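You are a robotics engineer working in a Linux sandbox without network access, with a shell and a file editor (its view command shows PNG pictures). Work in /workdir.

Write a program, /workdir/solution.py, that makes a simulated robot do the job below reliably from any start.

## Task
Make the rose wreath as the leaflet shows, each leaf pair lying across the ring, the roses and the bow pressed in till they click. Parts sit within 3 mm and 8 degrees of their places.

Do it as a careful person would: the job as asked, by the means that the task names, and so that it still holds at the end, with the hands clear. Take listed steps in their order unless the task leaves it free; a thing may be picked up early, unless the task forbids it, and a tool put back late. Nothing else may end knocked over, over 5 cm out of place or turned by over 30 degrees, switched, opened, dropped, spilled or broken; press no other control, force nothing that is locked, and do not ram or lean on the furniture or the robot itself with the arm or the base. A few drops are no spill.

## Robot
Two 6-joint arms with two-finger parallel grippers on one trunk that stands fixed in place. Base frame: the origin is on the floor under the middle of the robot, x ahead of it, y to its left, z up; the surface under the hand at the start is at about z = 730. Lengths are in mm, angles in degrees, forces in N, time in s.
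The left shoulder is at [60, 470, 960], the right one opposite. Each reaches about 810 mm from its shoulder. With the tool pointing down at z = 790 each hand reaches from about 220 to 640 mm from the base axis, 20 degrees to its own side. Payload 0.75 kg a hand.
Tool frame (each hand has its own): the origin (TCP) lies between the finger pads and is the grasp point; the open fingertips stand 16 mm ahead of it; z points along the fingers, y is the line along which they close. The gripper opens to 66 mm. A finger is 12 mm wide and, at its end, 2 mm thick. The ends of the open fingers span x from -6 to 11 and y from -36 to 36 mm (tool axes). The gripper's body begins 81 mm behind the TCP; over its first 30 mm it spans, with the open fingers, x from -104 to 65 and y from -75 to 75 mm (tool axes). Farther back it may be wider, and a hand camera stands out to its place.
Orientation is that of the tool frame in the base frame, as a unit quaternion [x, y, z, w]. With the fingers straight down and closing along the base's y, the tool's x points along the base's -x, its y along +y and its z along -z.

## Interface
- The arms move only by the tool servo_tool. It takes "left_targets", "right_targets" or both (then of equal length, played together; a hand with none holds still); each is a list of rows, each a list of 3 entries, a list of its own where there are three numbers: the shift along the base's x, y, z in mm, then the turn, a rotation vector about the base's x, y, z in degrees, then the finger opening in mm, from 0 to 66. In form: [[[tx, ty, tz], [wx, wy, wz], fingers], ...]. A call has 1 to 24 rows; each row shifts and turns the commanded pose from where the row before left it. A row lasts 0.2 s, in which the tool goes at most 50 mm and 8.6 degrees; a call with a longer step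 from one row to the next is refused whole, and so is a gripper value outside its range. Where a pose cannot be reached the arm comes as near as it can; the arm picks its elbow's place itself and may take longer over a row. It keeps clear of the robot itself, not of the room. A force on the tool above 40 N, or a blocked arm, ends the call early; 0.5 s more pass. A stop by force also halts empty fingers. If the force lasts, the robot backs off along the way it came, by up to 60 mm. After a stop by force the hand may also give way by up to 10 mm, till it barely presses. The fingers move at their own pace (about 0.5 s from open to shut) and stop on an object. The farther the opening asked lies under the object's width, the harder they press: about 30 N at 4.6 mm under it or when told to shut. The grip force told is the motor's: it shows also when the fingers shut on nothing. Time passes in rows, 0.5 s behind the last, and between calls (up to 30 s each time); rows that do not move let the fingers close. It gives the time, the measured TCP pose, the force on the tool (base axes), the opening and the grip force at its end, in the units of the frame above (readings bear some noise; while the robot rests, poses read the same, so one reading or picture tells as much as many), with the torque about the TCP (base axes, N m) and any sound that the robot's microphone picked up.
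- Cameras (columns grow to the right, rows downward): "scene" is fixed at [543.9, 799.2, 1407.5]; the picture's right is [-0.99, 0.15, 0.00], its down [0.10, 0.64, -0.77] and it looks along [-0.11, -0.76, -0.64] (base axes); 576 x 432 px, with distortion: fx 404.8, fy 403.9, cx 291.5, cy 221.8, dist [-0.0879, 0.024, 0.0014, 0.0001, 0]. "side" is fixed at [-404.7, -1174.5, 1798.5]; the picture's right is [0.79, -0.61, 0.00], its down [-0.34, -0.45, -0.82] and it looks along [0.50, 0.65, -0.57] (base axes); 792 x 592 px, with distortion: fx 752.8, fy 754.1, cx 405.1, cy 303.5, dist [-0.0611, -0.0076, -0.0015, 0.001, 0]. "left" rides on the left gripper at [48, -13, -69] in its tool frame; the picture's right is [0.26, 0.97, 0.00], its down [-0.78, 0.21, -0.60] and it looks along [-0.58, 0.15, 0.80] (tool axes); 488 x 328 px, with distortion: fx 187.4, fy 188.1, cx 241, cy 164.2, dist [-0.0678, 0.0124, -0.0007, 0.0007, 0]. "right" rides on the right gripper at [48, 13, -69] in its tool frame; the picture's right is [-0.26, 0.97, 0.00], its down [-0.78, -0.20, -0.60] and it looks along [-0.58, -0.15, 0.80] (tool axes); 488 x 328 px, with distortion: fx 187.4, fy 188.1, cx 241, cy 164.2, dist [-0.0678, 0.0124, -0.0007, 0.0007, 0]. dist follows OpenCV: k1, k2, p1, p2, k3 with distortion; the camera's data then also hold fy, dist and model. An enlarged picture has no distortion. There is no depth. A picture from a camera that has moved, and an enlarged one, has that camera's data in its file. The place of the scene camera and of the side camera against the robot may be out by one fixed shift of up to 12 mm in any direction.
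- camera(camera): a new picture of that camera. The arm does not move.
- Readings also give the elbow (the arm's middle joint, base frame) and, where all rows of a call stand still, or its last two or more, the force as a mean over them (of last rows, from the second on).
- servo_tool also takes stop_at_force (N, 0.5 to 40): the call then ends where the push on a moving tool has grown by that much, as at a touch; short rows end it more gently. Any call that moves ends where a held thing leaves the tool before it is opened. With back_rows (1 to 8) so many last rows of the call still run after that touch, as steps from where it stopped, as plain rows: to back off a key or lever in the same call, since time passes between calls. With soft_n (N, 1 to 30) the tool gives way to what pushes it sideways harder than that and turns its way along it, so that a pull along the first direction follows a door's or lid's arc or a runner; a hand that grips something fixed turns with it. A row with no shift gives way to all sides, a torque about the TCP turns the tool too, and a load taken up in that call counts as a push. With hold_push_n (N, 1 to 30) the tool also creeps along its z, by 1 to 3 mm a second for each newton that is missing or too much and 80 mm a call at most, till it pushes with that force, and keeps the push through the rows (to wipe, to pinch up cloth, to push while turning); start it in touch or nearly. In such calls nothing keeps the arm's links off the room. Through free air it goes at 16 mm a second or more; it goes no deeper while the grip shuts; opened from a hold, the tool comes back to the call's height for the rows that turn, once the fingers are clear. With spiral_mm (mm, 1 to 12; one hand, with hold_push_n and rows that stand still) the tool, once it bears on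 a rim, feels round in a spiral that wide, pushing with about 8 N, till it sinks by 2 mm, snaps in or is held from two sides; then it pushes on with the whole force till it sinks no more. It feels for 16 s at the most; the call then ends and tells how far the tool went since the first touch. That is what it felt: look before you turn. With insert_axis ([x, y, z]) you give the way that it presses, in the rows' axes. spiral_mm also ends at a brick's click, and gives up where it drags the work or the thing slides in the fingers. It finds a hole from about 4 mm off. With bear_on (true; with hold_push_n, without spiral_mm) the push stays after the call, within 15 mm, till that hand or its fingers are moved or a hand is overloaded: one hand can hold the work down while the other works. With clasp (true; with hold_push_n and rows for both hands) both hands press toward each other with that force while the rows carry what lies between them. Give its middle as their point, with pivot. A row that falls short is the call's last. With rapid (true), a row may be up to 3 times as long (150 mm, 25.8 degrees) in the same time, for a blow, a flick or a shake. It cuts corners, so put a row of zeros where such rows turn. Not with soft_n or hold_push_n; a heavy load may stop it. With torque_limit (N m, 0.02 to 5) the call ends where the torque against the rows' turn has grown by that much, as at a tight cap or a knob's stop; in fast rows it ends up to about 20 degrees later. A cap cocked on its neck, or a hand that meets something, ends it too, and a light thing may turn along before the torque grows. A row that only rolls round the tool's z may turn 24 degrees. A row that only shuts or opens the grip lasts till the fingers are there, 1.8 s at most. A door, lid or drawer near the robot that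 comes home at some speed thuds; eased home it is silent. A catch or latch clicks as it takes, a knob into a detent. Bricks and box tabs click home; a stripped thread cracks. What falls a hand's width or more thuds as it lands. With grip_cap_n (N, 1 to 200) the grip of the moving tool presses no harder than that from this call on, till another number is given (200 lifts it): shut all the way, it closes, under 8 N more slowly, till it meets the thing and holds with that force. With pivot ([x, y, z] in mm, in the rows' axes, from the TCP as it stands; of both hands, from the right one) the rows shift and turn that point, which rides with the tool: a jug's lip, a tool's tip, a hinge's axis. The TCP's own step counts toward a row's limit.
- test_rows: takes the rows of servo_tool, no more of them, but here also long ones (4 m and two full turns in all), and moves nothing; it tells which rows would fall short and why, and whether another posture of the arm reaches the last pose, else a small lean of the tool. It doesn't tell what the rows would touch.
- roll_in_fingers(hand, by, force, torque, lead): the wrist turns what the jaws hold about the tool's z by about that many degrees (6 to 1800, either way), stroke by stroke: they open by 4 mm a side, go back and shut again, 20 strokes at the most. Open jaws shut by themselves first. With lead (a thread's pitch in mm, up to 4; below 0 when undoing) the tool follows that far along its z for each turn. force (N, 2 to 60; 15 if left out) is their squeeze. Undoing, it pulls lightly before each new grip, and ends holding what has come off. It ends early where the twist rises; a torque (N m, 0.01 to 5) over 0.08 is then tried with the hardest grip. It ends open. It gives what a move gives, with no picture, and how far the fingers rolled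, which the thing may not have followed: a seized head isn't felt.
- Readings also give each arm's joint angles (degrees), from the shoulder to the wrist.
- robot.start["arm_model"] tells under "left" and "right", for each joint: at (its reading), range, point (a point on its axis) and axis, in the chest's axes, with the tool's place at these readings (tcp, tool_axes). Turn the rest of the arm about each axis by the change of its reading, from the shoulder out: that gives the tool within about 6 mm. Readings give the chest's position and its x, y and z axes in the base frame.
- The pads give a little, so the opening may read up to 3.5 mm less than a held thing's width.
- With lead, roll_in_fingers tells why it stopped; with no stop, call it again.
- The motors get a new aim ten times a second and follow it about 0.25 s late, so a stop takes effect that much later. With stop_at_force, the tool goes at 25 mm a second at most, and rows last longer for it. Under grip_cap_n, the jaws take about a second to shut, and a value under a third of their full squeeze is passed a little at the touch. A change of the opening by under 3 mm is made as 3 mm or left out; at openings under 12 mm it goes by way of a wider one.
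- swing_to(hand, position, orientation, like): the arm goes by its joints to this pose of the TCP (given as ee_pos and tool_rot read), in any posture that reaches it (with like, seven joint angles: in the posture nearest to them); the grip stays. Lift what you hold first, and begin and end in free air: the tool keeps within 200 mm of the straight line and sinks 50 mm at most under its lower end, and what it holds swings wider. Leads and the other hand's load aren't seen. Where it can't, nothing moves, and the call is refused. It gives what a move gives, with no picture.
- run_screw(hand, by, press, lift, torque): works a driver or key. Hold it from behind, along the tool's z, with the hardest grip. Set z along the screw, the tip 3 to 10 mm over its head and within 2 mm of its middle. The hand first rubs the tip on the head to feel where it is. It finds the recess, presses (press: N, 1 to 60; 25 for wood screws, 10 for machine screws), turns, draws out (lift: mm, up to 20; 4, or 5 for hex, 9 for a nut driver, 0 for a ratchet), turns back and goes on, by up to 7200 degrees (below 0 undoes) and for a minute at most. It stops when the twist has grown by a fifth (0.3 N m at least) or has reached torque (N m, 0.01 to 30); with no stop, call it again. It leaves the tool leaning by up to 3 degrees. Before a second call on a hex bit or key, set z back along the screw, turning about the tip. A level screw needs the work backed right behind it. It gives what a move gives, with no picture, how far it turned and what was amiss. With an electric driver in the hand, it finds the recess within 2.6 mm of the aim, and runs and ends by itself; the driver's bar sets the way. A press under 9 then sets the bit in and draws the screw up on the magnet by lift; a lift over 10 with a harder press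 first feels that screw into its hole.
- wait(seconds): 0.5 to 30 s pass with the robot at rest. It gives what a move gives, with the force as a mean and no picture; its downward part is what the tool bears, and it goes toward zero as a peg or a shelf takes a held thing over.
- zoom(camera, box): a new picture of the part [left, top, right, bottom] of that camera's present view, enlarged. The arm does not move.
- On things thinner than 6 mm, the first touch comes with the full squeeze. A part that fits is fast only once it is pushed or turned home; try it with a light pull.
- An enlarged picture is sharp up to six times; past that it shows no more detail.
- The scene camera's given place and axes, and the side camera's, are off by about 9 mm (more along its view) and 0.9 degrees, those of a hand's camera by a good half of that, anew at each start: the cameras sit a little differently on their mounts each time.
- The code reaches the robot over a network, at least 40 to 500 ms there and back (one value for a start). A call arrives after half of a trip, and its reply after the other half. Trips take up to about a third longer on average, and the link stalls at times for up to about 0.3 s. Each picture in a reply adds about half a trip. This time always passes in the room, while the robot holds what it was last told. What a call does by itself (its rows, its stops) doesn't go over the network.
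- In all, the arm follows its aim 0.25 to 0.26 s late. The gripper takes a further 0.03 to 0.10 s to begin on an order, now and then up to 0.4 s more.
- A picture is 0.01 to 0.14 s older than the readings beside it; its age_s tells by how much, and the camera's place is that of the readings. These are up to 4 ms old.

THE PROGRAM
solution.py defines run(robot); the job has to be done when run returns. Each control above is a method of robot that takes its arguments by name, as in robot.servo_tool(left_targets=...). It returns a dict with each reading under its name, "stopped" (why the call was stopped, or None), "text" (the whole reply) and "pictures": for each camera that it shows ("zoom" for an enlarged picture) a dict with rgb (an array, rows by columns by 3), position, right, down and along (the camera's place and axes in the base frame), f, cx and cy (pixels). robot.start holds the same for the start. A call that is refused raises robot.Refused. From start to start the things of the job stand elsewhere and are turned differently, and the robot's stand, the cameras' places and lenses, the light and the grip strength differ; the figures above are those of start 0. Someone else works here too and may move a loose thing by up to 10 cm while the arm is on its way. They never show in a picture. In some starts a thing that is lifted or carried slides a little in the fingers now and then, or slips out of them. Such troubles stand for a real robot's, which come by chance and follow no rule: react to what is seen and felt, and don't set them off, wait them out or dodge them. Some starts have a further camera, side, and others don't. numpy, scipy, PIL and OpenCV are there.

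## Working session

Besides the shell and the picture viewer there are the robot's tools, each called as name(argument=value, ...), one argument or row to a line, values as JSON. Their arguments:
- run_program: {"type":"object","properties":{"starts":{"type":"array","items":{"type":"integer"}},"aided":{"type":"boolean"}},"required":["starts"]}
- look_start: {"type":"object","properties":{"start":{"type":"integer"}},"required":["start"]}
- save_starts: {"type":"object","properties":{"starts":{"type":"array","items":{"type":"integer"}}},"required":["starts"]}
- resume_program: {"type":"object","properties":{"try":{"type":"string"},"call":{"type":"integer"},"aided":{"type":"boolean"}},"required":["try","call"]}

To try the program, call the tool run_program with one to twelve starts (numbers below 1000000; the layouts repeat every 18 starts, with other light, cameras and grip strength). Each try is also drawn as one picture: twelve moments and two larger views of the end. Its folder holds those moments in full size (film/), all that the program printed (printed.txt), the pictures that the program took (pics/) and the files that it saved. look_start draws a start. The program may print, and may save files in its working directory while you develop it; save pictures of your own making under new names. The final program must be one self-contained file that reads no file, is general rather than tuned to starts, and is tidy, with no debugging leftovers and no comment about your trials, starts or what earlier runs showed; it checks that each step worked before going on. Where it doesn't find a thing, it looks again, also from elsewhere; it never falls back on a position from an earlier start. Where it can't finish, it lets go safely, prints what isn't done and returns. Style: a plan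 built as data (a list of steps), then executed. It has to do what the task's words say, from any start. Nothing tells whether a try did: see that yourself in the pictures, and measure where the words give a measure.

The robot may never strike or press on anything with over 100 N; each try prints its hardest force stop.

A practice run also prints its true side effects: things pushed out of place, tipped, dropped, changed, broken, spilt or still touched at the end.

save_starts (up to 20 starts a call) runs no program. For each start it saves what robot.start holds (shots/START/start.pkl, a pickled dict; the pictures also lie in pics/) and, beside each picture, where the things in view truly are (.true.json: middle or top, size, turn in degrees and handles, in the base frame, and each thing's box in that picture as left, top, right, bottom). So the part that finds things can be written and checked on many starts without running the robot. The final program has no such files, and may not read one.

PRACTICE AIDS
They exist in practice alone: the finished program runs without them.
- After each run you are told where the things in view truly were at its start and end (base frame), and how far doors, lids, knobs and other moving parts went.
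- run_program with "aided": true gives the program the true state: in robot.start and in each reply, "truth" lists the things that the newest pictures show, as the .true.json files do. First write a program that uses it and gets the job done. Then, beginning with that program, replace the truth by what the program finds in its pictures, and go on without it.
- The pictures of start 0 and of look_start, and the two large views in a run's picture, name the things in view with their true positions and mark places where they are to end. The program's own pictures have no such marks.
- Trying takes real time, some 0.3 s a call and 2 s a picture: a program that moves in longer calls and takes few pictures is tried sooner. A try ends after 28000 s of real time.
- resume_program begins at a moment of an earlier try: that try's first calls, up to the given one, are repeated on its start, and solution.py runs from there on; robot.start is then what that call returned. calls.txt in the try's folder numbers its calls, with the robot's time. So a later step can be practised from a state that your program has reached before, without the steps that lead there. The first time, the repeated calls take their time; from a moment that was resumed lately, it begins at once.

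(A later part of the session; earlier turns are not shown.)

```bash
cd /workdir && cat src/50_setup.py src/60_finding.py src/70_planning.py
```

```text
RING_AREA = np.array([470.0, 0.0, RING_TOP])
CALIBRATION_VIEWS = ((230, 0, 15), (210, -55, 25), (215, 60, 5), (200, 25, 42), (260, -25, -8), (190, 85, 28),
                     (200, -85, 10), (300, 0, 35))
FINGER_BOX = (104, 30, 384, 218)


def park(arm):
    rest = Pose([260, 400 * arm.sign, 980], tool_axes(-20 * arm.sign, 0))
    if np.linalg.norm(arm.pose().p - rest.p) > 60:
        arm.travel(rest)


def glimpse_ring(arm, area):
    """A picture of the ring and its middle, or None."""
    for ahead, aside in ((0, 0), (70, 0), (-70, 0), (0, 110), (0, -110)):
        point = area + [ahead, aside, 0]
        poses = (arm.viewpoint(point, 380, 0.5 * arm.azimuth(point), tilt) for tilt in (15, 22, 30, 38))
        pose = next((pose for pose in poses if arm.margin(pose) > 4), None)
        if pose is None:
            continue
        arm.travel(pose)
        view = arm.look()
        centre, contrast = match_band(view, FOAM, area, RING_RADII, 14, 240, 4)
        if contrast > 0.4:
            balance_colours(view, centre)
            return arm.look_at(centre, 340), centre
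    return None


def locate_ring(arms):
    glimpses = []
    for arm in arms:
        glimpses.append(glimpse_ring(arm, RING_AREA))
        park(arm)
    if None in glimpses:
        raise Setback("the ring is not to be seen")
    yaw = loop_heading(glimpses)
    return Pose(np.mean([centre for _, centre in glimpses], axis=0), about_z(yaw if abs(yaw) > 10 else 0))


def calibrate(arm, ring):
    """Fits the camera's mount to the fingers, and the arm's errors to the ring's eyelets seen from many sides."""
    views, finger_views = [], []
    for distance, swing, tilt in CALIBRATION_VIEWS:
        for nearer in (0, 40, 80, 120):
            azimuth = arm.azimuth(ring.p)
            pose = arm.viewpoint(ring.p - nearer * circle(1, azimuth)[0], distance, azimuth + swing, tilt)
            pose = pose.shifted(max(865 - pose.p[2], 0) * UP)
            if arm.margin(pose) > 4 and ring.local(pose.p)[0] < 60:
                arm.move(pose, floor=880)
                finger_views.append(arm.look(FINGER_BOX))
                views.append(arm.look_at(ring.p, 250))
                break
    park(arm)
    finger_views.append(arm.look(FINGER_BOX))
    if calibrate_mount(arm, finger_views) < 0.3:
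        raise Setback(f"the {arm.side} camera does not make out its fingers")
    holes = ring.place(HOLE_CIRCLE * circle(HOLE_COUNT))
    for search in (None, 5):
        sightings = []
        for view in views:
            view.camera, view.finger_mask = arm.pose(view.joints) @ arm.mount, None
            eyelets = register_ring(view, ring) if search is None else sight_eyelets(view, holes, search)
            if len(eyelets) >= 3:
                sightings.append((view, eyelets))
        if len(sightings) < 3 or calibrate_joints(arm, sightings) > 1.5:
            raise Setback(f"the {arm.side} camera does not make out the ring's eyelets")


def track_ring(arm, ring):
    """The ring's pose by a fresh look, in case it has been moved."""
    glimpse = glimpse_ring(arm, ring.p)
    if glimpse is None:
        return ring
    view, centre = glimpse
    yaw = loop_heading([glimpse])
    if np.linalg.norm(centre - ring.p) < 7 and abs(wrap(yaw - heading(ring.R[:, 0]))) < 7:
        return ring
    rough = Pose(centre, about_z(yaw))
    eyelets = register_ring(view, rough)
    if len(eyelets) < 3:
        return rough
    model = np.array([rough.local(hole)[:2] @ [1, 1j] for hole, _ in eyelets])
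    seen = np.array([view.on_level(pixel, RING_TOP)[:2] @ [1, 1j] for _, pixel in eyelets])
    spin = np.angle(np.vdot(model - model.mean(), seen - seen.mean()))
    middle = seen.mean() - np.exp(1j * spin) * model.mean()
    return Pose([middle.real, middle.imag, RING_TOP], about_z(np.degrees(spin)))


# ---------------------------------------------------------------- finding the loose parts

SIGHT_LEVEL, MOSAIC_STEP = 757.0, 2.0
USUAL_AREA = {LEAF: 1200, PINK_ROSE: 1600, RED_ROSE: 1600, BOW: 2400}


@dataclass(eq=False)
class Sighting:
    """A patch of a part's colour on the table: its points, at the height of the part's top."""

    kind: Kind
    footprint: np.ndarray

    @property
    def point(self):
        return np.r_[self.footprint.mean(0)[:2], SIGHT_LEVEL]

    @property
    def share(self):
        return len(self.footprint) * MOSAIC_STEP ** 2 / USUAL_AREA[self.kind]


def spot_parts(views, ring, seated):
    """The patches that may be loose parts, in a mosaic of the views."""
    step = MOSAIC_STEP
    x, y = np.meshgrid(np.arange(-240, 260, step), np.arange(-570, 570, step), indexing="ij")
    world = ring.place(np.stack([x, y, 0 * x + SIGHT_LEVEL - ring.p[2]], -1))
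    searched = (x < LEAFLET_FOOT) | (np.abs(y) > LEAFLET_HALF_WIDTH + 15)
    off_ring = np.abs(np.hypot(x, y) - HOLE_CIRCLE) > 34
    sightings = []
    for kind in KINDS:
        mosaic, steepest = np.zeros(x.shape), np.full(x.shape, 0.45)
        for view in views:
            values, seen = view.sample(view.score(kind.colours[0]), world)
            if BUD in kind.colours:
                values = np.maximum(values, off_ring * view.sample(view.score(BUD), world)[0])
            steepness = seen * (view.camera.p[2] - SIGHT_LEVEL) / np.linalg.norm(world - view.camera.p, axis=-1)
            mosaic, steepest = np.where(steepness > steepest, values, mosaic), np.maximum(steepest, steepness)
        taken = [pose.place(kind.mesh.vertices) for other, pose in seated if other is kind]
        if kind in (PINK_ROSE, RED_ROSE):
            taken.append(ring.place(grid(np.arange(122, 146, 3), np.arange(-12, 13, 3), [0])))
        free = np.ones(x.shape, np.uint8)
        for points in taken:
            i, j = np.round((ring.local(points)[:, :2] - [x[0, 0], y[0, 0]]) / step).astype(int).T
            free[i, j] = 0
        free = cv2.erode(free, np.ones((13, 13)))
        mask = cv2.morphologyEx(((mosaic > 0.5) & searched).astype(np.uint8) * free, cv2.MORPH_OPEN, np.ones((2, 2)))
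        count, numbers = cv2.connectedComponents(cv2.dilate(mask, cv2.getStructuringElement(cv2.MORPH_ELLIPSE, (11, 11))))
        for number in range(1, count):
            top = PARTS_TOP - 6 * (kind is LEAF)
            sightings.append(Sighting(kind, world[(numbers == number) & (mask > 0)] + (top - SIGHT_LEVEL) * UP))
    return [sighting for sighting in sightings if 0.12 < sighting.share < 3.5]


def postures(kind):
    """Rotations in which a part may be found."""
    for tilt, bearing in kind.rests:
        lying = turn(np.cross(circle(1, bearing)[0], UP) * tilt)
        for yaw in range(0, kind.symmetry if tilt % 180 == 0 else 360, 20):
            yield about_z(yaw) @ lying


def silhouette(view, kind, pose):
    numbers, _ = draw(view, view.camera.local(pose.place(kind.mesh.vertices)), kind.mesh.faces)
    return np.r_[False, np.isin(kind.mesh.labels, kind.colours)][numbers].astype(np.float32)


def evidence(view, kind):
    """For each pixel from 1 (the part's colour) to -1 (something else); 0 behind the fingers."""
    return (2 * np.max([view.score(label) for label in kind.colours], axis=0) - 1) * ~view.hidden


def recognise(kind, point, views):
    """The pose of the part that the views show near the point, and the share of its outline found."""
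    def coarse(image):
        return cv2.resize(image.astype(np.float32), None, fx=0.25, fy=0.25, interpolation=cv2.INTER_AREA)

    search = 20
    signs = [evidence(view, kind) for view in views]
    padded = [np.pad(coarse(sign), search) for sign in signs]
    guesses = []
    for R in postures(kind):
        total, rays = 0, []
        for view, image in zip(views, padded):
            match = cv2.matchTemplate(image, coarse(silhouette(view, kind, Pose(point - R @ kind.middle, R))), cv2.TM_CCORR)
            _, best, _, at = cv2.minMaxLoc(match)
            total += best
            rays.append(view.rays(view.project(point) + 4 * (np.array(at) - search)))
        origins = [view.camera.p for view in views]
        middle = nearest_point(origins, rays)
        miss = max(np.linalg.norm(np.cross(middle - o, ray)) / np.linalg.norm(ray) for o, ray in zip(origins, rays))
        if miss < 8 and TABLE_TOP < middle[2] < PARTS_TOP + 10:
            guesses.append((total, Pose(middle - R @ kind.middle, R)))
    fits = []
    for _, guess in sorted(guesses, key=lambda pair: -pair[0])[:8]:
        pose, found = refine_pose(kind, guess, views, 5, 6, 12, (14, 10, 6, 4, 3))
        fits.append((pose, found, sum((silhouette(view, kind, pose) * sign).sum() for view, sign in zip(views, signs))))
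    if not fits:
        return None, 0.0
    fullest = max(max(cover for _, _, cover in fits), 1)
    return max(fits, key=lambda fit: fit[1] + fit[2] / fullest)[:2]


def survey_views(arm, ring, aside):
    """Pictures of the arm's side of the table; aside moves the viewpoints for a second look."""
    views, relief = [], bench_relief(ring)
    for ahead in (110, -20, -150):
        point = ring.place([ahead + aside / 4, (320 + aside) * arm.sign, 0])
        arm.travel(vantage(arm, relief, point, 320, -arm.azimuth(point), 0))
        views.append(arm.look())
    return views


def measure(arm, relief, kind, point):
    """Looks at a part from two sides; gives its pose, or None."""
    views = []
    arm.grip = WIDE_OPEN
    for swing, tilt in ((30, 25), (-30, 5)):
        arm.travel(vantage(arm, relief, point, 165, swing, tilt))
        views.append(arm.look_at(point, 130))
    pose, found = recognise(kind, point, views)
    return pose if found > 0.5 else None


# ---------------------------------------------------------------- choosing grasps, places and lookouts

PINCH = np.array([2.0, 0.0, 11.0])
SETTING_PITCHES = (-35, -29, -22, -14, -6, 2, 10, 17, 24, 30, 35, 40, 44)
TURNING_PITCHES = (-150, -120, -90, -70, -50, 55, 70, 90, 120, 150, 180)
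STEM_LENGTH, RELEASE_PLAY = 13.0, 9.0


@dataclass(eq=False)
class Place:
    """Where a part is to go: its pose there, and the hole's number if it is one."""

    pose: Pose
    hole: int = None
    cost: float = 0.0


@dataclass(eq=False)
class Route:
    """An arm, its grasp (the tool in the part's frame), the grasp once the fingers have closed, and the place."""

    cost: float
    arm: Arm
    grasp: Pose
    closed: Pose
    place: Place


def fingers_meet(points, narrowest, widest, margin):
    """Whether the fingers, between two openings, come within the margin of any of these points of the tool's frame."""
    x, y, z = points.T
    x0, x1, inner, outer = finger_section(z)
    return np.any((z < 16 + margin) & (x0 - margin < x) & (x < x1 + margin)
                  & (narrowest / 2 + inner - margin < np.abs(y)) & (np.abs(y) < widest / 2 + outer + margin))


@lru_cache(maxsize=None)
def grasps(kind):
    """Cost, grasp and closed grasp for each way to pinch a part without the fingers meeting the rest of it."""
    frail = kind.mesh.surface[np.linalg.norm(kind.mesh.surface[:, :2], axis=1) > kind.width / 2 + 1]
    options = []
    for spin, pitch in grid(kind.spins, SETTING_PITCHES + TURNING_PITCHES):
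        R = tool_axes(spin, pitch)
        for height in kind.heights:
            closed = Pose(height * UP - R @ PINCH, R)
            if not fingers_meet(closed.local(frail), kind.narrowest, kind.opening, 1.5):
                cost = abs(height - kind.heights[0]) / 5 + 0.5 * (kind is LEAF) * np.sin(np.radians(spin)) ** 2
                options += [(cost + (roll / 12) ** 2, closed.nudged(np.r_[0, 0, 0, roll * circle(1, spin)[0]], PINCH), closed)
                            for roll in kind.rolls]
                break
    return options


def strain(arm, relief, tool, opening):
    """How hard it is for the arm to work at this pose: 0 is easy, infinity impossible."""
    lean = np.degrees(np.arccos(np.clip(-tool.axis[2], -1, 1)))
    margin = arm.margin(tool) if lean < 65 else 0
    if margin > 2:
        margin = min(margin, arm.margin(tool.backed(45)) + 2, arm.margin(tool.shifted(60 * UP)) + 2)
    if margin <= 2:
        return np.inf
    gap = relief.gap(tool.place(hand_points(opening)))
    if gap < 2:
        return np.inf
    return (max(16 - margin, 0) / 10) ** 2 + (max(8 - gap, 0) / 6) ** 2 + (lean / 35) ** 2


def best_place(arm, relief, kind, grasp, places, limit=np.inf):
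    """The cost and the place to which the arm can best bring a part that it holds so."""
    best = limit, None
    for place in sorted(places, key=lambda place: place.cost):
        if place.cost >= best[0]:
            break
        cost = place.cost + strain(arm, relief, (place.pose @ grasp).shifted(2 * UP), kind.width + RELEASE_PLAY)
        if cost < best[0]:
            best = cost, place
    return best


def ways_to_pick(arms, relief, kind, pose):
    """Cost, arm, grasp and closed grasp for each way to take the part at this pose, the easiest first."""
    picks = [(cost + strain(arm, relief, pose @ grasp, kind.opening), arm, grasp, closed)
             for arm in arms if np.linalg.norm(pose.p - arm.shoulder) < 800 for cost, grasp, closed in grasps(kind)]
    return sorted(picks, key=lambda pick: pick[0])


def best_route(picks, relief, kind, places, limit):
    """The easiest way to take the part to one of the places, if there is one under the cost limit."""
    best = None
    for cost, arm, grasp, closed in picks:
        if cost >= limit:
            break
        more, place = best_place(arm, relief, kind, closed, places, limit - cost)
        if place is not None:
            best, limit = Route(cost + more, arm, grasp, closed, place), cost + more
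    return best


def hole_mouth(ring, hole):
    return ring.place(HOLE_CIRCLE * circle(HOLE_COUNT)[hole])


def seats(ring, kind, hole):
    foot = hole_mouth(ring, hole) - STEM_LENGTH * UP
    return [Place(Pose(foot, ring.R @ about_z(hole * 360 / HOLE_COUNT + spin)), hole) for spin in kind.turns]


def free_spot(arms, relief, ring):
    """The free spot of the board that both arms reach best."""
    spots = ring.place(grid(np.arange(-135, 136, 15), np.arange(-200, 201, 10), [BOARD_TOP - RING_TOP]))
    room = cv2.distanceTransform((relief.heights <= BOARD_TOP).astype(np.uint8), cv2.DIST_L2, 3) * relief.step
    far = np.max([np.linalg.norm((spots - arm.shoulder)[:, :2], axis=1) for arm in arms], axis=0)
    cramped = np.maximum(54 - room[relief.cells(spots)], 0) + np.maximum(PLATFORM_FRONT + 130 - spots[:, 0], 0) / 4
    return spots[np.argmin(far + 6 * cramped)]


def standing_places(spot):
    return [Place(Pose(spot, about_z(yaw))) for yaw in range(0, 360, 20)]


def lying_places(spot, kind, pose):
    """Ways to lay a part down on the spot; best is the more upright, with its top toward the robot."""
    places, across = [], np.cross(pose.axis, UP) + 1e-6 * pose.R[:, 0]
    for righting, yaw, drop in grid(np.arange(0, pose.tilt + 1, 25), np.arange(0, 360, 30), (1, 30)):
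        R = about_z(yaw) @ turn(righting * across / np.linalg.norm(across)) @ pose.R
        lowest = (kind.mesh.vertices @ R[2]).min()
        lying = Pose(spot - (R @ kind.middle) * [1, 1, 0] + (drop - lowest) * UP, R)
        places.append(Place(lying, cost=max(lying.tilt - 65, 0) / 15 + 2 * (1 + lying.axis[0]) + drop / 12))
    return places


def lookout(observer, relief, tool, part, point, things):
    """A pose from which the observer sees the point under a part that the other hand, at this tool pose, holds.

    part and things are points that may be in the way.
    """
    hand = tool.place(hand_points())
    others, blockers = cKDTree(hand), np.vstack([hand, part, *things]) - point
    best = (np.inf, None)
    for swing, elevation, distance in grid(np.arange(-75, 76, 15), (30, 24, 36, 42), (330, 380, 440, 520)):
        azimuth = observer.azimuth(point) + swing
        pose = observer.viewpoint(point, distance, azimuth, 60 - elevation, gaze=30)
        sight = (pose @ observer.mount).p - point
        sight /= np.linalg.norm(sight)
        cost = distance / 200 + abs(elevation - 30) / 20 + (swing / 80) ** 2 + 0.6 * abs(sight @ tool.R[:, 0])
        if cost >= best[0] or observer.margin(pose) < 5:
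            continue
        own = pose.place(hand_points())
        along = blockers @ sight
        clear = np.linalg.norm(blockers - along[:, None] * sight, axis=1)[along > 8].min()
        cost += max(9 - clear, 0) / 2
        if (cost < best[0] and relief.gap(own) > 22 and in_sight(relief, (pose @ observer.mount).p, point)
                and others.query(own[::3])[0].min() > 55):
            best = (cost, pose)
    if best[1] is None:
        raise Setback(f"the {observer.side} hand has no place from which to watch")
    return best[1]
```

```bash
cd /workdir && cat src/80_handling.py src/90_job.py
```

```text
# ---------------------------------------------------------------- taking, setting and pressing a part

GRIP_FORCE = 22.0
FINGERTIP = np.array([2.5, 0.0, 16.0])


def settle(arm, tool, tolerance, pace=8.0, tries=5):
    """Moves till the fingertips are within the tolerance of where this tool pose has them."""
    for _ in range(tries):
        if arm.move(tool, pace):
            raise Setback(f"the {arm.side} hand was stopped on its way")
        miss = np.linalg.norm(arm.pose().place(FINGERTIP) - tool.place(FINGERTIP))
        if miss < tolerance:
            return
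    if miss > tolerance + 2.5:
        raise Setback(f"the {arm.side} hand stays {miss:.0f} mm off its aim")


class Hold:
    """A part in the fingers: its pose in the tool's frame, and how much the foam is squashed.

    offset leads from where the holding arm reckons the part to where the other arm's camera sees it.
    """

    def __init__(self, arm, kind, held):
        self.arm, self.kind, self.held, self.offset = arm, kind, held, np.zeros(3)
        self.squash = min((arm.opening + 1.5) / kind.width, 1)

    @property
    def pose(self):
        return (self.arm.pose() @ self.held).shifted(self.offset)

    def tool_for(self, pose):
        return pose.shifted(-self.offset) @ self.held.inverse()

    def shape(self, held, squash):
        points, middle = held.place(self.kind.mesh.vertices), held.place(self.kind.middle)
        points[:, 1] = middle[1] + (points[:, 1] - middle[1]) * squash
        return points

    def fit(self, own, side, guess, slack):
        tool, middle = self.arm.pose(), self.kind.middle

        def place(x, view):
            points = self.shape(guess.nudged(x, middle), self.squash + x[6] / 20)
            if view is own:
                return self.arm.mount.local(points)
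            return view.camera.local(tool.place(points) + self.offset + x[7:])

        spread = np.r_[slack * np.array([2, 1, 2, 3, 6, 3]), 2, [] if side is None else [2.5, 2.5, 2.5]]
        x, found = fit_outline([own] if side is None else [own, side], self.kind.mesh, self.kind.colours + (STEM,),
                               place, spread, (24, 16, 10, 6, 4, 3))
        return found, guess.nudged(x, middle), self.squash + x[6] / 20, self.offset + (0 if side is None else x[7:])

    def sight(self, side=None, guesses=()):
        """Measures the part afresh in the hand's own camera, and in a view from the side if there is one."""
        own = self.arm.look_at((self.arm.pose() @ self.held).place(self.kind.middle), 100)
        if side is not None:
            side.hide_fingers(self.arm.pose().shifted(self.offset), self.arm.opening)
        fits = [self.fit(own, side, guess, 1.0) for guess in (self.held, *guesses)]
        if max(fit[0] for fit in fits) < 0.6:
            slips = ([0, 0, 6, 0, 0, 0], [6, 0, 0, 0, 0, 0], [-6, 0, 0, 0, 0, 0], [0, 0, 0, 0, 22, 0], [0, 0, 0, 0, -22, 0])
            fits += [self.fit(own, side, self.held.nudged(np.array(slip), self.kind.middle), 2.0) for slip in slips]
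        found, held, squash, offset = max(fits, key=lambda fit: fit[0])
        if found < 0.35 or self.arm.opening < 0.25 * self.kind.width:
            raise Setback(f"the {self.kind.name} is not in the fingers")
        self.held, self.squash, self.offset = held, squash, offset

    def bring(self, goal, height, pace=4.0, touching=False):
        """Moves the stem's tip to this height over the goal; the hand only turns if the part is clearly askew."""
        goal, here = goal.shifted(height * UP), self.pose
        if touching or np.linalg.norm(turn_of(goal.R @ here.R.T)) < 2:
            goal = Pose(goal.p, here.R)
        stopped = self.arm.move(self.tool_for(goal), pace, touching=touching)
        if stopped:
            raise Setback(f"the {self.kind.name} could not be brought to its place: {stopped}")

    def twist(self, degrees, sink=0.0):
        """Turns the part round the upright through its stem's tip, and lowers it."""
        here = self.pose
        self.arm.move(self.tool_for(Pose(here.p - sink * UP, about_z(degrees) @ here.R)), 2.5, touching=True)

    def release(self):
        """Opens the fingers by degrees, so that the part can settle between them, and draws the hand back."""
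        openings = self.kind.width + np.array([1.5, 1.5, 1.5, 5, 5, RELEASE_PLAY])
        self.arm.grip = float(openings[-1])
        self.arm.run_rows([[[0, 0, 0], [0, 0, 0], float(opening)] for opening in openings])
        self.arm.move(self.arm.pose().backed(32), pace=6)


def grip(route, kind, pose):
    """Closes the fingers on the part at this pose, after a last look at it."""
    arm = route.arm
    arm.grip = kind.opening
    arm.travel((pose @ route.grasp).backed(55))
    settle(arm, (pose @ route.grasp).backed(24), 3.0)
    view = arm.look_at(pose.place(kind.middle), 115)
    pose, found = refine_pose(kind, pose, [view], 3, 1.5, 3)
    if found < 0.45:
        raise Setback(f"the {kind.name} is no longer where it was seen")
    settle(arm, (pose @ route.grasp).backed(7), 2.0, pace=5)
    settle(arm, pose @ route.grasp, 1.5, pace=4)
    arm.set_grip(0, rows=8, grip_cap_n=GRIP_FORCE)
    return Hold(arm, kind, arm.pose().inverse() @ pose)


def feed_stem(hold, observer, goal):
    """Feeds the stem into the hole in light pecks, each aimed by the observer's camera.

    goal is the part's pose with its tip in the hole's mouth; gives it as the observer has seen it.
    """
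    hold.bring(goal, 11, pace=8)
    for peck in range(10):
        side = observer.look_at(goal.p + 12 * UP, 85)
        eyelet = find_eyelet(side, goal.p, 5 if peck else 12)
        if eyelet is not None:
            goal = Pose(side.on_level(eyelet, RING_TOP), goal.R)
        elif peck == 0:
            raise Setback("the hole is not where it was")
        hold.sight(side)
        if np.linalg.norm((hold.pose.p - goal.p)[:2]) > 2 or np.linalg.norm(turn_of(goal.R @ hold.pose.R.T)) > 3:
            hold.bring(goal, 6)
        for depth in (4.5, 7.5):
            hold.bring(goal, -depth, pace=2.5, touching=True)
            side = observer.look_at(goal.p + 12 * UP, 85)
            hold.sight(side)
            sunk = RING_TOP - hold.pose.p[2]
            if sunk > 3.8:
                return goal
            if depth - sunk > 3:
                break
        hold.offset = hold.offset + side.on_level(side.project(hold.pose.p), RING_TOP - 0.3) - hold.pose.p
        hold.bring(goal, 7)
    raise Setback(f"the stem of the {hold.kind.name} does not find the hole")


def plumb(hold, observer, pose):
    """Holds the part upright just over the pose, by the observer's camera."""
    hold.bring(pose, 10, pace=8)
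    for height in (5, 4):
        hold.sight(observer.look_at(pose.p + 16 * UP, 90))
        hold.bring(pose, height)


def press(arm, kind, pose):
    """Presses on the part's top with the fingertips till it clicks. Tells whether it did."""
    top = pose.place(kind.mesh.vertices[:, 2].max() * UP)
    R, heard = arm.pose().R, arm.clicks
    edge = FINGERTIP + [np.clip(-25 * R[2, 0], -4.8, 4.8), 0, 0]
    tool = Pose(top - R @ edge, R)
    arm.grip = 8.0
    settle(arm, tool.shifted(7 * UP), 2.0, pace=4)
    for depth in (11, 17, 23, 29) if kind.clicks else (6,):
        if arm.move(tool.shifted(-depth * UP), pace=3, touching=True) or arm.clicks > heard:
            break
    arm.move(tool.shifted(4 * UP), pace=4, touching=True)
    arm.grip = kind.opening
    arm.move(tool.shifted(28 * UP), pace=8)
    return arm.clicks > heard


# ---------------------------------------------------------------- the job

DIRECT_LIMIT, ANY_LIMIT = 4.5, 16.0
TURN_TOLERANCE, HEIGHT_TOLERANCE = 3.5, 2.2
ATTEMPTS = 7


class Workshop:
    """What is known of the table, and the steps of the job."""

    def __init__(self, robot):
        self.arms = [Arm(robot, "right"), Arm(robot, "left")]
        self.ring, self.hold = None, None
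        self.sightings, self.misses, self.surveys = [], [], 0
        self.seated = {}

    def other(self, arm):
        return self.arms[1 - self.arms.index(arm)]

    def nearer(self, point):
        return min(self.arms, key=lambda arm: np.linalg.norm(arm.shoulder - point))

    def seated_parts(self):
        return [(kind, self.ring @ pose) for kind, pose in self.seated.values()]

    def things(self):
        return ([sighting.footprint for sighting in self.sightings]
                + [pose.place(kind.mesh.vertices) for kind, pose in self.seated_parts()])

    def relief(self):
        return bench_relief(self.ring, self.things())

    # -------- getting ready

    def clear_hands(self):
        for arm in self.arms[::-1]:
            park(arm)

    def find_ring(self):
        self.ring = locate_ring(self.arms)

    def calibrate_arm(self, index):
        calibrate(self.arms[index], self.ring)

    # -------- finding a part

    def survey(self):
        views = []
        self.clear_hands()
        for arm in self.arms:
            arm.grip = WIDE_OPEN
            views += survey_views(arm, self.ring, (0, -120, 60, -240)[self.surveys % 4])
            park(arm)
        self.surveys += 1
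        self.sightings = spot_parts(views, self.ring, self.seated_parts())

    def forget(self, kind, pose):
        """Takes a part that has been measured out of the sightings."""
        shape = cKDTree(pose.place(kind.mesh.vertices)[:, :2])
        for sighting in self.sightings:
            if sighting.kind is kind:
                sighting.footprint = sighting.footprint[shape.query(sighting.footprint[:, :2])[0] > 13]
        self.sightings = [sighting for sighting in self.sightings if sighting.share > 0.12]

    def measure_at(self, kind, point):
        arm = self.nearer(point)
        park(self.other(arm))
        pose = measure(arm, self.relief(), kind, point)
        if pose is None:
            self.misses.append(point)
            raise Setback(f"there is no {kind.name} where one was expected")
        self.forget(kind, pose)
        return pose

    def find_part(self, kind):
        """The pose of a loose part of this kind."""
        def doubt(sighting):
            missed = sum(np.linalg.norm(point - sighting.point) < 25 for point in self.misses)
            odd = max(abs(np.log(sighting.share)) - (1.7 if kind is LEAF else 0.9), 0)
            return 2 * missed + 2 * odd + np.linalg.norm(sighting.point - self.ring.p) / 300

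        if not any(sighting.kind is kind and doubt(sighting) < 2.5 for sighting in self.sightings):
            self.survey()
        sighting = min((sighting for sighting in self.sightings if sighting.kind is kind), key=doubt, default=None)
        if sighting is None:
            raise Setback(f"no loose {kind.name} is to be seen")
        return self.measure_at(kind, sighting.point)

    # -------- moving a part

    def choose_route(self, kind, pose, holes):
        """Straight to the farthest hole that can be had, else to a spot where it is handier for either arm."""
        relief, shoulder = self.relief(), self.nearer(pose.p).shoulder
        spot = free_spot(self.arms, relief, self.ring)
        holes = sorted(holes, key=lambda hole: -np.linalg.norm(hole_mouth(self.ring, hole) - shoulder))
        choices = [(seats(self.ring, kind, hole), DIRECT_LIMIT) for hole in holes]
        choices += [(standing_places(spot), 2 * DIRECT_LIMIT), (lying_places(spot, kind, pose), ANY_LIMIT)]
        picks = ways_to_pick(self.arms, relief, kind, pose)
        for places, limit in choices:
            route = best_route(picks, relief, kind, places, limit)
            if route:
                return route
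        self.misses.append(pose.place(kind.middle))
        raise Setback(f"neither hand can take the {kind.name} as it lies")

    def pick(self, route, kind, pose):
        park(self.other(route.arm))
        self.hold = grip(route, kind, pose)
        route.arm.move(route.arm.pose().shifted(22 * UP), pace=5)
        route.arm.move(route.arm.pose().shifted(35 * UP), pace=12)
        self.hold.sight(guesses=[route.closed.inverse()])

    def carry(self, pose):
        """Brings the held part over the pose, clear of all that stands there."""
        hold = self.hold
        lowest = pose.place(hold.kind.mesh.vertices)[:, 2].min()
        hold.arm.travel(hold.tool_for(pose.shifted((PARTS_TOP + 8 - lowest) * UP)), pace=25)
        hold.sight()

    def post_observer(self, pose):
        """Puts the other hand where its camera sees the stem's tip of the held part at this pose."""
        observer, vertices = self.other(self.hold.arm), self.hold.kind.mesh.vertices
        part = pose.place(vertices[vertices[:, 2] > STEM_LENGTH])
        observer.grip = WIDE_OPEN
        observer.travel(lookout(observer, self.relief(), self.hold.tool_for(pose), part, pose.p + 2 * UP, self.things()))
        return observer

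    def let_go(self):
        hold, self.hold = self.hold, None
        hold.release()

    def put_down(self, pose):
        self.carry(pose)
        if pose.tilt < 1:
            plumb(self.hold, self.post_observer(pose), pose)
        else:
            self.hold.bring(pose, 8, pace=6)
        self.hold.bring(pose, -1.5, pace=2, touching=True)
        self.let_go()

    def set_part(self, kind, holes, count):
        """Seats loose parts of this kind till so many of the holes are filled."""
        while sum(hole in self.seated for hole in holes) < count:
            free = [hole for hole in holes if hole not in self.seated]
            pose = self.find_part(kind)
            for _ in range(6):
                hole = next((hole for hole in free if self.stands_in(pose, hole)), None)
                if hole is not None:
                    self.take_over(kind, hole, pose)
                    break
                route = self.choose_route(kind, pose, free)
                self.pick(route, kind, pose)
                if route.place.hole is not None:
                    self.seat(route)
                    break
                self.put_down(route.place.pose)
                pose = self.measure_at(kind, route.place.pose.place(kind.middle))
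            else:
                raise Setback(f"the {kind.name} does not come to lie so that it can be set")

    def seat(self, route):
        hold, arm, kind, hole = self.hold, route.arm, self.hold.kind, route.place.hole
        _, place = best_place(arm, self.relief(), kind, hold.held.inverse(), seats(self.ring, kind, hole))
        if place is None:
            raise Setback(f"the {kind.name} sits too far askew in the fingers")
        heard, mouth = arm.clicks, place.pose.shifted(STEM_LENGTH * UP)
        self.carry(mouth)
        mouth = feed_stem(hold, self.post_observer(mouth), mouth)
        askew = wrap(heading(mouth.R[:, 0]) - heading(hold.pose.R[:, 0]))
        hold.twist(askew if len(kind.turns) <= 2 and abs(askew) > 1.5 else 0, hold.pose.p[2] - (RING_TOP - 10.5))
        pose = Pose(mouth.p - hold.offset - STEM_LENGTH * UP, about_z(heading(hold.pose.R[:, 0])))
        self.let_go()
        self.finish(arm, kind, hole, pose, arm.clicks > heard)

    # -------- a part that is in its hole

    def stands_in(self, pose, hole):
        off = pose.p - hole_mouth(self.ring, hole)
        return pose.tilt < 15 and np.linalg.norm(off[:2]) < 6 and off[2] < -4

    def turn_error(self, kind, hole, pose):
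        """Degrees by which a part in its hole has to be turned."""
        errors = [wrap(heading(seat.pose.R[:, 0]) - heading(pose.R[:, 0])) for seat in seats(self.ring, kind, hole)]
        return min(errors, key=abs) if len(kind.turns) <= 2 else 0.0

    def route_in_place(self, kind, hole, pose):
        """The easiest grasp on a part that is to stay in its hole."""
        self.seated.pop(hole, None)
        relief = self.relief()
        turned = Place(Pose(pose.p, about_z(self.turn_error(kind, hole, pose)) @ pose.R), hole)
        route = best_route(ways_to_pick(self.arms, relief, kind, pose), relief, kind, [turned], ANY_LIMIT)
        if route is None:
            raise Setback(f"neither hand gets at the {kind.name} in hole {hole}")
        park(self.other(route.arm))
        return route

    def take_over(self, kind, hole, pose, clicked=False):
        """Goes to a part that stands in its hole, and finishes it."""
        route = self.route_in_place(kind, hole, pose)
        route.arm.grip = kind.opening
        route.arm.travel((pose @ route.grasp).backed(32))
        self.finish(route.arm, kind, hole, pose, clicked)

    def finish(self, arm, kind, hole, pose, clicked):
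        """With the hand just above it: turns the part true, presses it home, and checks how it sits."""
        pressed = 0
        for _ in range(7):
            pose, found = refine_pose(kind, pose, [arm.look_at(pose.place(kind.middle), 115)], (3, 3, 2), 2, 6)
            if found < 0.4 or not self.stands_in(pose, hole):
                raise Setback(f"the {kind.name} is not in hole {hole}")
            error, proud = self.turn_error(kind, hole, pose), pose.p[2] - (RING_TOP - STEM_LENGTH)
            if abs(error) > TURN_TOLERANCE:
                route = self.route_in_place(kind, hole, pose)
                arm, hold = route.arm, grip(route, kind, pose)
                hold.sight()
                hold.twist(self.turn_error(kind, hole, hold.pose))
                pose = hold.pose
                hold.release()
            elif pressed < 2 and (not clicked if kind.clicks else proud > HEIGHT_TOLERANCE):
                clicked, pressed = press(arm, kind, pose), pressed + 1
            else:
                if kind.clicks and not clicked:
                    print(f"no click was heard from the {kind.name} in hole {hole}, though it goes no deeper")
                seat = seats(self.ring, kind, hole)[0].pose
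                self.seated[hole] = kind, self.ring.inverse() @ Pose(seat.p, about_z(heading(pose.R[:, 0])))
                return
        raise Setback(f"the {kind.name} in hole {hole} does not come to sit true")

    def look_over(self):
        """The pose of each seated part as it is now; None where it is gone."""
        poses = {}
        for arm in self.arms:
            side = {hole: part for hole, part in zip(self.seated, self.seated_parts())
                    if self.ring.local(part[1].p)[1] * arm.sign > -arm.sign}
            park(self.other(arm))
            arm.grip = WIDE_OPEN
            arm.travel(vantage(arm, self.relief(), self.ring.place([0, 45 * arm.sign, 0]), 300, 0, 0))
            for hole, (kind, pose) in side.items():
                view = arm.look_at(pose.place(kind.middle), 115)
                fits = [refine_pose(kind, pose @ Pose(R=about_z(spin)), [view], (3, 3, 1), 2, 8) for spin in (0, 18, -18)]
                pose, found = max(fits, key=lambda fit: fit[1])
                poses[hole] = pose if found > 0.35 and self.stands_in(pose, hole) else None
        return poses

    def check_wreath(self, groups):
        """Looks at all that is set so far, and mends what has been turned or lost."""
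        for _ in range(3):
            sound = True
            for hole, pose in self.look_over().items():
                kind, expected = self.seated[hole]
                if pose is None:
                    point, arm = (self.ring @ expected).place(kind.middle), self.nearer((self.ring @ expected).p)
                    park(self.other(arm))
                    pose = measure(arm, self.relief(), kind, point)
                if pose is None or not self.stands_in(pose, hole):
                    del self.seated[hole]
                    sound = False
                elif abs(self.turn_error(kind, hole, pose)) > TURN_TOLERANCE + 1.5:
                    self.take_over(kind, hole, pose, clicked=True)
                    sound = False
            for kind, holes in groups:
                sound &= all(hole in self.seated for hole in holes)
                self.set_part(kind, holes, len(holes))
            if sound:
                return
        raise Setback("the wreath does not stay as it is set")

    # -------- after a setback

    def free_hands(self):
        """Lays down what a hand still holds, and takes both hands clear."""
        hold = self.hold
        if hold is not None and hold.arm.opening > 0.25 * hold.kind.width:
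            park(self.other(hold.arm))
            relief = self.relief()
            places = lying_places(free_spot(self.arms, relief, self.ring), hold.kind, hold.pose)
            _, place = best_place(hold.arm, relief, hold.kind, hold.held.inverse(), places)
            if place is not None:
                hold.arm.travel(hold.tool_for(place.pose.shifted(45 * UP)), pace=25)
                hold.arm.move(hold.tool_for(place.pose.shifted(2 * UP)), pace=5, touching=True)
            self.let_go()
        self.hold = None
        self.clear_hands()

    def recover(self):
        self.free_hands()
        if self.surveys:
            self.ring = track_ring(self.nearer(self.ring.p), self.ring)
            self.survey()


# The leaflet's steps after the first, with the holes counted from the ring's hanging loop.
LEAFLET = ((LEAF, (0, 2, 4, 6, 8, 10, 12)), (PINK_ROSE, (1, 5, 9, 13)), (RED_ROSE, (3, 11)), (BOW, (7,)))


def build_plan():
    """The job as a list of steps: a name, a method of the workshop and its arguments."""
    plan = [("clear the view", Workshop.clear_hands, ()),
            ("find the ring", Workshop.find_ring, ()),
            ("calibrate the right arm", Workshop.calibrate_arm, (0,)),
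            ("calibrate the left arm", Workshop.calibrate_arm, (1,))]
    for stage, (kind, holes) in enumerate(LEAFLET, 1):
        plan += [(f"set {kind.name} {count} of {len(holes)}", Workshop.set_part, (kind, holes, count))
                 for count in range(1, len(holes) + 1)]
        if kind in (LEAF, BOW):
            plan.append((f"check the wreath after the {kind.name}", Workshop.check_wreath, (LEAFLET[:stage],)))
    return plan + [("take the hands clear", Workshop.clear_hands, ())]


def attempt(robot, action, *arguments):
    """Runs the action; tells whether it went through."""
    try:
        action(*arguments)
    except (Setback, robot.Refused) as trouble:
        print(f"  setback: {trouble}")
        return False
    return True


def run(robot):
    shop, plan = Workshop(robot), build_plan()
    for number, (name, action, arguments) in enumerate(plan):
        print(name)
        for _ in range(ATTEMPTS):
            if attempt(robot, action, shop, *arguments):
                break
            attempt(robot, shop.recover)
        else:
            attempt(robot, shop.free_hands)
            print("not done: " + "; ".join(step[0] for step in plan[number:]))
            return
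    print("the wreath is made")
```

```bash
cd /workdir && cat dev/spy.py dev/trace.py dev/lib.py dev/mont.py; cat shots/0/pics/*scene*.true.json | head -c 3000
```

```text
import pickle, os, time, contextlib, traceback
np.set_printoptions(suppress=True,linewidth=220,precision=1)
TK={'leaf pair':LEAF,'pink rose':PINK_ROSE,'red rose':RED_ROSE,'ribbon bow':BOW}
class G: off=np.zeros(3); robot=None; moves=[]; keep=[]
class Spy:
    def __init__(s,robot): s.r=robot; s.start=robot.start; s.n=0; s.truth=robot.start.get('truth') or []; s.last=None; s.Refused=robot.Refused; G.robot=s; s.t=0
    def __getattr__(s,k):
        def f(**kw):
            r=getattr(s.r,k)(**kw); s.n+=1; s.t=r.get('time_s',s.t)
            if r.get('truth'): s.truth=r['truth']
            if k=='servo_tool':
                s.last=r
                extra=[l for l in r['text'].split('\n') if not l.startswith(('left','right','chest','time_s','truth','stopped in'))]
                if extra or r['stopped']: print('   #',s.n,'stopped:',(r['stopped'] or '')[:110],'|',' / '.join(extra)[:300])
            return r
        return f
def set_off(ring):
    t=[t for t in (G.robot.start.get('truth') or []) if t['name']=='wreath project board']
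    if t: G.off=ring.p-[t[0]['centre'][0]+5,t[0]['centre'][1],752]
def tstr(p):
    ts=[t for t in G.robot.truth if t['name'] in TK]
    if not ts: return ''
    t=min(ts,key=lambda t:np.linalg.norm(np.array(t['centre'])+G.off-p))
    return 'TRUE %s %s yaw %s tilt %s'%(t['name'][:4],np.array(t['centre'])+G.off,t['yaw'],t['tilt'])
def pstr(kind,pose):
    V=kind.mesh.vertices; c=pose.place((V.min(0)+V.max(0))/2)
    return 'tip %s c %s yaw %.1f tilt %.1f '%(pose.p,c,heading(pose.R[:,0]),pose.tilt)+tstr(c)
def overlay(v,pts,mesh,labels):
    im=np.ascontiguousarray(v.rgb[...,::-1]).copy()
    for lab,at,n,f in outline(v,pts,mesh,labels):
        gap,drop=find_edges(v,lab,at,n,3)
        for a,g,d in zip(at,gap,drop): cv2.circle(im,tuple(np.round(a*16).astype(int)),14,(255,255,0) if d>.3 and abs(g)<1.5 else (0,0,255),-1,cv2.LINE_AA,4)
    return im
def dump(v): return dict(gain=v.arm.colour_gain,side=v.arm.side,rgb=v.rgb,f=v.f,centre=v.centre,cam=(v.camera.p,v.camera.R),hidden=v.hidden,opening=v.opening)
_move=Arm.move
def move(self,pose,pace=40.0,floor=None,touching=False):
    before=(self.command.copy(),self.joints.copy()); n=G.robot.n
    r=_move(self,pose,pace,floor,touching)
    G.moves.append(dict(side=self.side,before=before,goal=self.solve(pose),command=self.command.copy(),joints=self.joints.copy(),way=self.way.copy(),touching=touching,stopped=r,n=G.robot.n,pace=pace,force=self.force))
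    return r
Arm.move=move
def spied(body):
    def run(robot):
        t0=time.time()
        with open('log.txt','w',buffering=1) as f, contextlib.redirect_stdout(f):
            try: body(Spy(robot))
            except BaseException: traceback.print_exc(file=f)
            print('END calls',G.robot.n,'robot time',G.robot.t,'real %.0f cpu %.0f'%(time.time()-t0,time.process_time()))
        pickle.dump(G.moves,open('moves.pkl','wb'))
        if G.keep: pickle.dump(G.keep,open('keep.pkl','wb'))
    return run
def wrapf(owner,name,after=None,before=None):
    f=getattr(owner,name) if not isinstance(owner,dict) else owner[name]
    def g(*a,**k):
        if before: before(*a,**k)
        r=f(*a,**k)
        if after: after(r,*a,**k)
        return r
    if isinstance(owner,dict): owner[name]=g
    else: setattr(owner,name,g)
GL=globals(); PICS=True
def P(*a): print('  #%d'%G.robot.n,*a)
def save(tag,ims):
    if PICS: cv2.imwrite('o%03d_%s.jpg'%(G.robot.n,tag),np.hstack(ims),[cv2.IMWRITE_JPEG_QUALITY,90])
wrapf(Workshop,'find_ring',lambda r,s:(set_off(s.ring),P('ring',s.ring.p,'off',G.off)))
wrapf(Workshop,'survey',lambda r,s:P('survey',[(t.kind.name[:4],t.point[:2].round().tolist(),round(t.share,2)) for t in s.sightings]))
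def _rec(r,kind,point,views):
    P('recognise %.2f'%r[1],pstr(kind,r[0]) if r[0] else point)
    if r[1]<0.7: save('rec',[overlay(v,v.camera.local(r[0].place(kind.mesh.vertices)),kind.mesh,kind.colours+(STEM,)) if r[0] else v.rgb[...,::-1] for v in views])
wrapf(GL,'recognise',_rec)
def gstr(g):
    return 'spin %.0f pitch %.0f h %.1f'%(heading(g.R[:,1])-90,np.degrees(np.arcsin(-g.R[2,0])),g.place(PINCH)[2])
wrapf(Workshop,'choose_route',lambda r,s,kind,pose,holes:P('route %.2f'%r.cost,r.arm.side,'hole',r.place.hole,gstr(r.closed),'roll %.0f'%np.linalg.norm(turn_of(r.grasp.R@r.closed.R.T)),'picklean %.0f'%(180-(pose@r.grasp).tilt),'margins %.0f %.0f'%(r.arm.margin(pose@r.grasp),r.arm.margin(r.place.pose@r.closed)),r.place.pose.p))
def _ref(r,kind,pose,views,*a,**k):
    if len(views)==1:
        P('refine %.2f d'%r[1],r[0].place(kind.middle)-pose.place(kind.middle),pstr(kind,r[0])); v=views[0]
        save('ref',[overlay(v,v.camera.local(r[0].place(kind.mesh.vertices)),kind.mesh,kind.colours+(STEM,))])
wrapf(GL,'refine_pose',_ref)
def _fit(r,s,own,side,guess,slack): G.fits=getattr(G,'fits',[])+[r[0]]; G.views=(own,side)
wrapf(Hold,'fit',_fit)
_sight=Hold.sight
def sight(s,side=None,guesses=()):
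    G.fits=[]; old=s.held
    try: _sight(s,side,guesses)
    finally:
        own,side=G.views; pts=s.shape(s.held,s.squash); L=s.kind.colours+(STEM,); goal=getattr(G,'goal',None)
        P('sight f',' '.join('%.2f'%f for f in G.fits),'g',s.arm.opening,'sq %.2f'%s.squash,'dheld',s.held.p-old.p,turn_of(s.held.R@old.R.T),'off',s.offset,*(['rel',s.pose.p-goal.p,'rot',turn_of(s.pose.R@goal.R.T),'F',s.arm.force,tstr(s.pose.p+16*UP)[10:]] if side is not None else [pstr(s.kind,s.pose)]))
        ims=[overlay(own,s.arm.mount.local(pts),s.kind.mesh,L)]
        if side is not None:
            im=overlay(side,side.camera.local(s.arm.pose().place(pts)+s.offset),s.kind.mesh,L)
            for q in side.project(goal.p+6.3*circle(16)): cv2.circle(im,tuple(np.round(q*16).astype(int)),12,(255,0,255),-1,cv2.LINE_AA,4)
            ims.append(im)
        save('sight',ims)
Hold.sight=sight
def _br(s,goal,height,**k): G.goal=goal
wrapf(Hold,'bring',lambda r,s,goal,height,**k:P('bring',height,'rel',s.pose.p-goal.p),_br)
def _eye(r,view,hole,search):
    if search in (5,12) and hasattr(G,'goal') and np.linalg.norm(hole-G.goal.p)<1e-6:
        if r is None: P('no eyelet'); save('noeye',[view.rgb[...,::-1]])
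        else: G.goal=Pose(view.on_level(r,RING_TOP),G.goal.R); P('eyelet moved',G.goal.p-hole)
wrapf(GL,'find_eyelet',_eye)
def _s0(*a,**k): G.n0=G.robot.n
wrapf(GL,'settle',lambda r,arm,tool,tol,**k:P('settle',tol,'calls',G.robot.n-G.n0,arm.pose().place(FINGERTIP)-tool.place(FINGERTIP)),_s0)
wrapf(GL,'lookout',lambda r,ob,relief,tool,part,point,things:P('lookout',(r@ob.mount).p-point,'margin %.0f'%ob.margin(r)))
wrapf(GL,'press',lambda r,arm,kind,pose:P('PRESS',r))
def _mv(r,s,pose,pace=40,floor=None,touching=False):
    if r: P('move stopped',s.side,r[:100])
    if touching and s.grip==8: P('  press z %.1f aim %.1f'%(s.pose().p[2],pose.p[2]),'drift',(s.pose().p-pose.p)[:2],'F',s.force)
wrapf(Arm,'move',_mv)
wrapf(Hold,'twist',lambda r,s,d,sink=0:P('twist %.1f sink %.1f'%(d,sink),s.pose.p,'F',s.arm.force))
wrapf(Workshop,'put_down',lambda r,s,pose:P('PUTDOWN',pose.p,'tilt %.0f'%pose.tilt))
run=spied(run)
import glob,sys,pickle
sys.path.insert(0,'/workdir/dev')
from mont import mont
for f in sorted(glob.glob('/workdir/src/*.py')): exec(compile(open(f).read(),f,'exec'))
np.set_printoptions(suppress=True,linewidth=200,precision=2)
class FakeArm:
    pass
def mkview(d):
    v=View.__new__(View); v.arm=FakeArm(); v.arm.colour_gain=d['gain']; v.arm.side=d['side']; v.rgb=d['rgb']; v.f=d['f']; v.centre=d['centre']; v.camera=Pose(*d['cam']); v.scores={}; v.finger_mask=d['hidden']; v.opening=d.get('opening',66)
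    return v
def overlay(v,pts,mesh,labels,crop=None):
    im=np.ascontiguousarray(v.rgb[...,::-1]).copy()
    for lab,at,n,f in outline(v,pts,mesh,labels):
        gap,drop=find_edges(v,lab,at,n,3)
        for a,g,d in zip(at,gap,drop): cv2.circle(im,tuple(np.round(a*16).astype(int)),14,(255,255,0) if d>.3 and abs(g)<1.5 else (0,0,255),-1,cv2.LINE_AA,4)
    return im
class FakeRobot:
    def __init__(s,start): s.start=start
def views006():
    st,log=pickle.load(open('/workdir/runs/006_start0/log.pkl','rb')); o=pickle.load(open('/workdir/runs/010_start0/out.pkl','rb'))
    arms={}
    for h in ('left','right'):
        a=arms[h]=Arm(FakeRobot(st),h); a.errors,p,R,a.colour_gain=o['cal'][h]; a.mount=Pose(p,R)
    out=[]
    for i,(name,k,r,last,dt) in enumerate(log):
        if name!='zoom': continue
        a=arms[k['camera']]; pic=r['pictures']['zoom']; a.read(last)
        R=Rotation.from_matrix(np.array([pic[k] for k in ("right","down","along")]).T).as_matrix()
        a.joints=a.backward(Pose(pic['position'],R)@MOUNTS[a.side].inverse()); v=View(a,pic); v.i=i; out.append(v)
    return out,np.array(o['ring'][0])-[469,0,752]
import sys,cv2,numpy as np
def mont(files,out,cols=3,scale=1.0):
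    ims=[]
    for f in files:
        im=cv2.imread(f) if isinstance(f,str) else f
        if scale!=1: im=cv2.resize(im,None,fx=scale,fy=scale,interpolation=cv2.INTER_AREA if scale<1 else cv2.INTER_CUBIC)
        im=im.copy()
        if isinstance(f,str): cv2.putText(im,f.split('/')[-1][:-4],(3,14),0,0.5,(0,255,255),1)
        ims.append(im)
    h=max(i.shape[0] for i in ims); w=max(i.shape[1] for i in ims)
    rows=(len(ims)+cols-1)//cols
    M=np.zeros((rows*h,cols*w,3),np.uint8)
    for k,im in enumerate(ims):
        M[k//cols*h:k//cols*h+im.shape[0],k%cols*w:k%cols*w+im.shape[1]]=im
    cv2.imwrite(out,M)
if __name__=='__main__':
    mont(sys.argv[4:],sys.argv[1],int(sys.argv[2]),float(sys.argv[3]))
{"time_s": 0.0, "things": [{"name": "leaf pair", "centre": [381.0, -189.0, 745.0], "size": [80.0, 23.0, 33.0], "yaw": 33.0, "tilt": 65, "foot_top_z": [727.0, 762.0], "box": [285, 169, 306, 181]}, {"name": "leaf pair", "centre": [593.0, -223.0, 752.0], "size": [80.0, 23.0, 33.0], "yaw": 122.0, "tilt": 0, "foot_top_z": [736.0, 769.0], "box": [214, 164, 230, 177]}, {"name": "leaf pair", "centre": [473.0, -225.0, 755.0], "size": [80.0, 23.0, 33.0], "yaw": -90.0, "tilt": 0, "foot_top_z": [739.0, 772.0], "box": [258, 159, 267, 174]}, {"name": "leaf pair", "centre": [535.0, -225.0, 755.0], "size": [80.0, 23.0, 33.0], "yaw": -90.0, "tilt": 0, "foot_top_z": [739.0, 772.0], "box": [237, 161, 246, 176]}, {"name": "leaf pair", "centre": [378.0, -376.0, 752.0], "size": [80.0, 23.0, 33.0], "yaw": 96.0, "tilt": 0, "foot_top_z": [736.0, 769.0], "box": [283, 135, 292, 147]}, {"name": "leaf pair", "centre": [496.0, -418.0, 746.0], "size": [80.0, 23.0, 33.0], "yaw": -13.0, "tilt": 0, "foot_top_z": [730.0, 763.0], "box": [238, 135, 262, 144]}, {"name": "leaf pair", "centre": [548.0, -360.0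, 752.0], "size": [80.0, 23.0, 33.0], "yaw": 12.0, "tilt": 0, "foot_top_z": [736.0, 769.0], "box": [224, 143, 247, 152]}, {"name": "ribbon bow", "centre": [541.0, 198.0, 747.0], "size": [65.0, 56.0, 35.0], "yaw": 152.0, "tilt": 22, "foot_top_z": [721.0, 774.0], "box": [235, 259, 267, 292]}, {"name": "pink rose", "centre": [364.0, 355.0, 759.0], "size": [44.0, 44.0, 39.0], "yaw": -90.0, "tilt": 0, "foot_top_z": [739.0, 778.0], "box": [337, 311, 360, 331]}, {"name": "red rose", "centre": [578.0, 372.0, 756.0], "size": [44.0, 44.0, 39.0], "yaw": -16.0, "tilt": 0, "foot_top_z": [736.0, 775.0], "box": [223, 333, 248, 354]}, {"name": "pink rose", "centre": [499.0, 444.0, 750.0], "size": [44.0, 44.0, 39.0], "yaw": -116.0, "tilt": 0, "foot_top_z": [730.0, 769.0], "box": [272, 365, 298, 388]}, {"name": "pink rose", "centre": [364.0, 275.0, 759.0], "size": [44.0, 44.0, 39.0], "yaw": -90.0, "tilt": 0, "foot_top_z": [739.0, 778.0], "box": [327, 281, 349, 299]}, {"name": "red rose", "centre": [401.0, 448.0, 750.0], "size": [44.0, 44.0, 39.0], "yaw": 36.0, "tilt": 0, "foot_top_z": [730.0, 769.0], "box": [328, 359, 354, 382]}, {"name": "pink rose", "centre": [578.0, 276.0, 756.0], "size": [44.0, 44.0, 39.0], "yaw": 130.0, "tilt": 0, "foot_top_z": [736.0, 775.0], "box": [221, 292, 244, 311]}, {"name": "wreath ring", "centre": [483.0, 0.0, 744.0], "size": [236.0, 263.0, 16.0], "yaw": -90.0, "tilt": 0, "foot_top_z": [736.0, 752.0], "box": [216, 189, 319, 252]}, {"name": "wreath project board", "centre": [464.0, 0.0, 741.0], "size": [800.0, 320.0, 22.0], "yaw": -90.0, "tilt": 0, "foot_top_z": [730.0, 752.0], "box": [211, 142, 384, 371]}]}
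```

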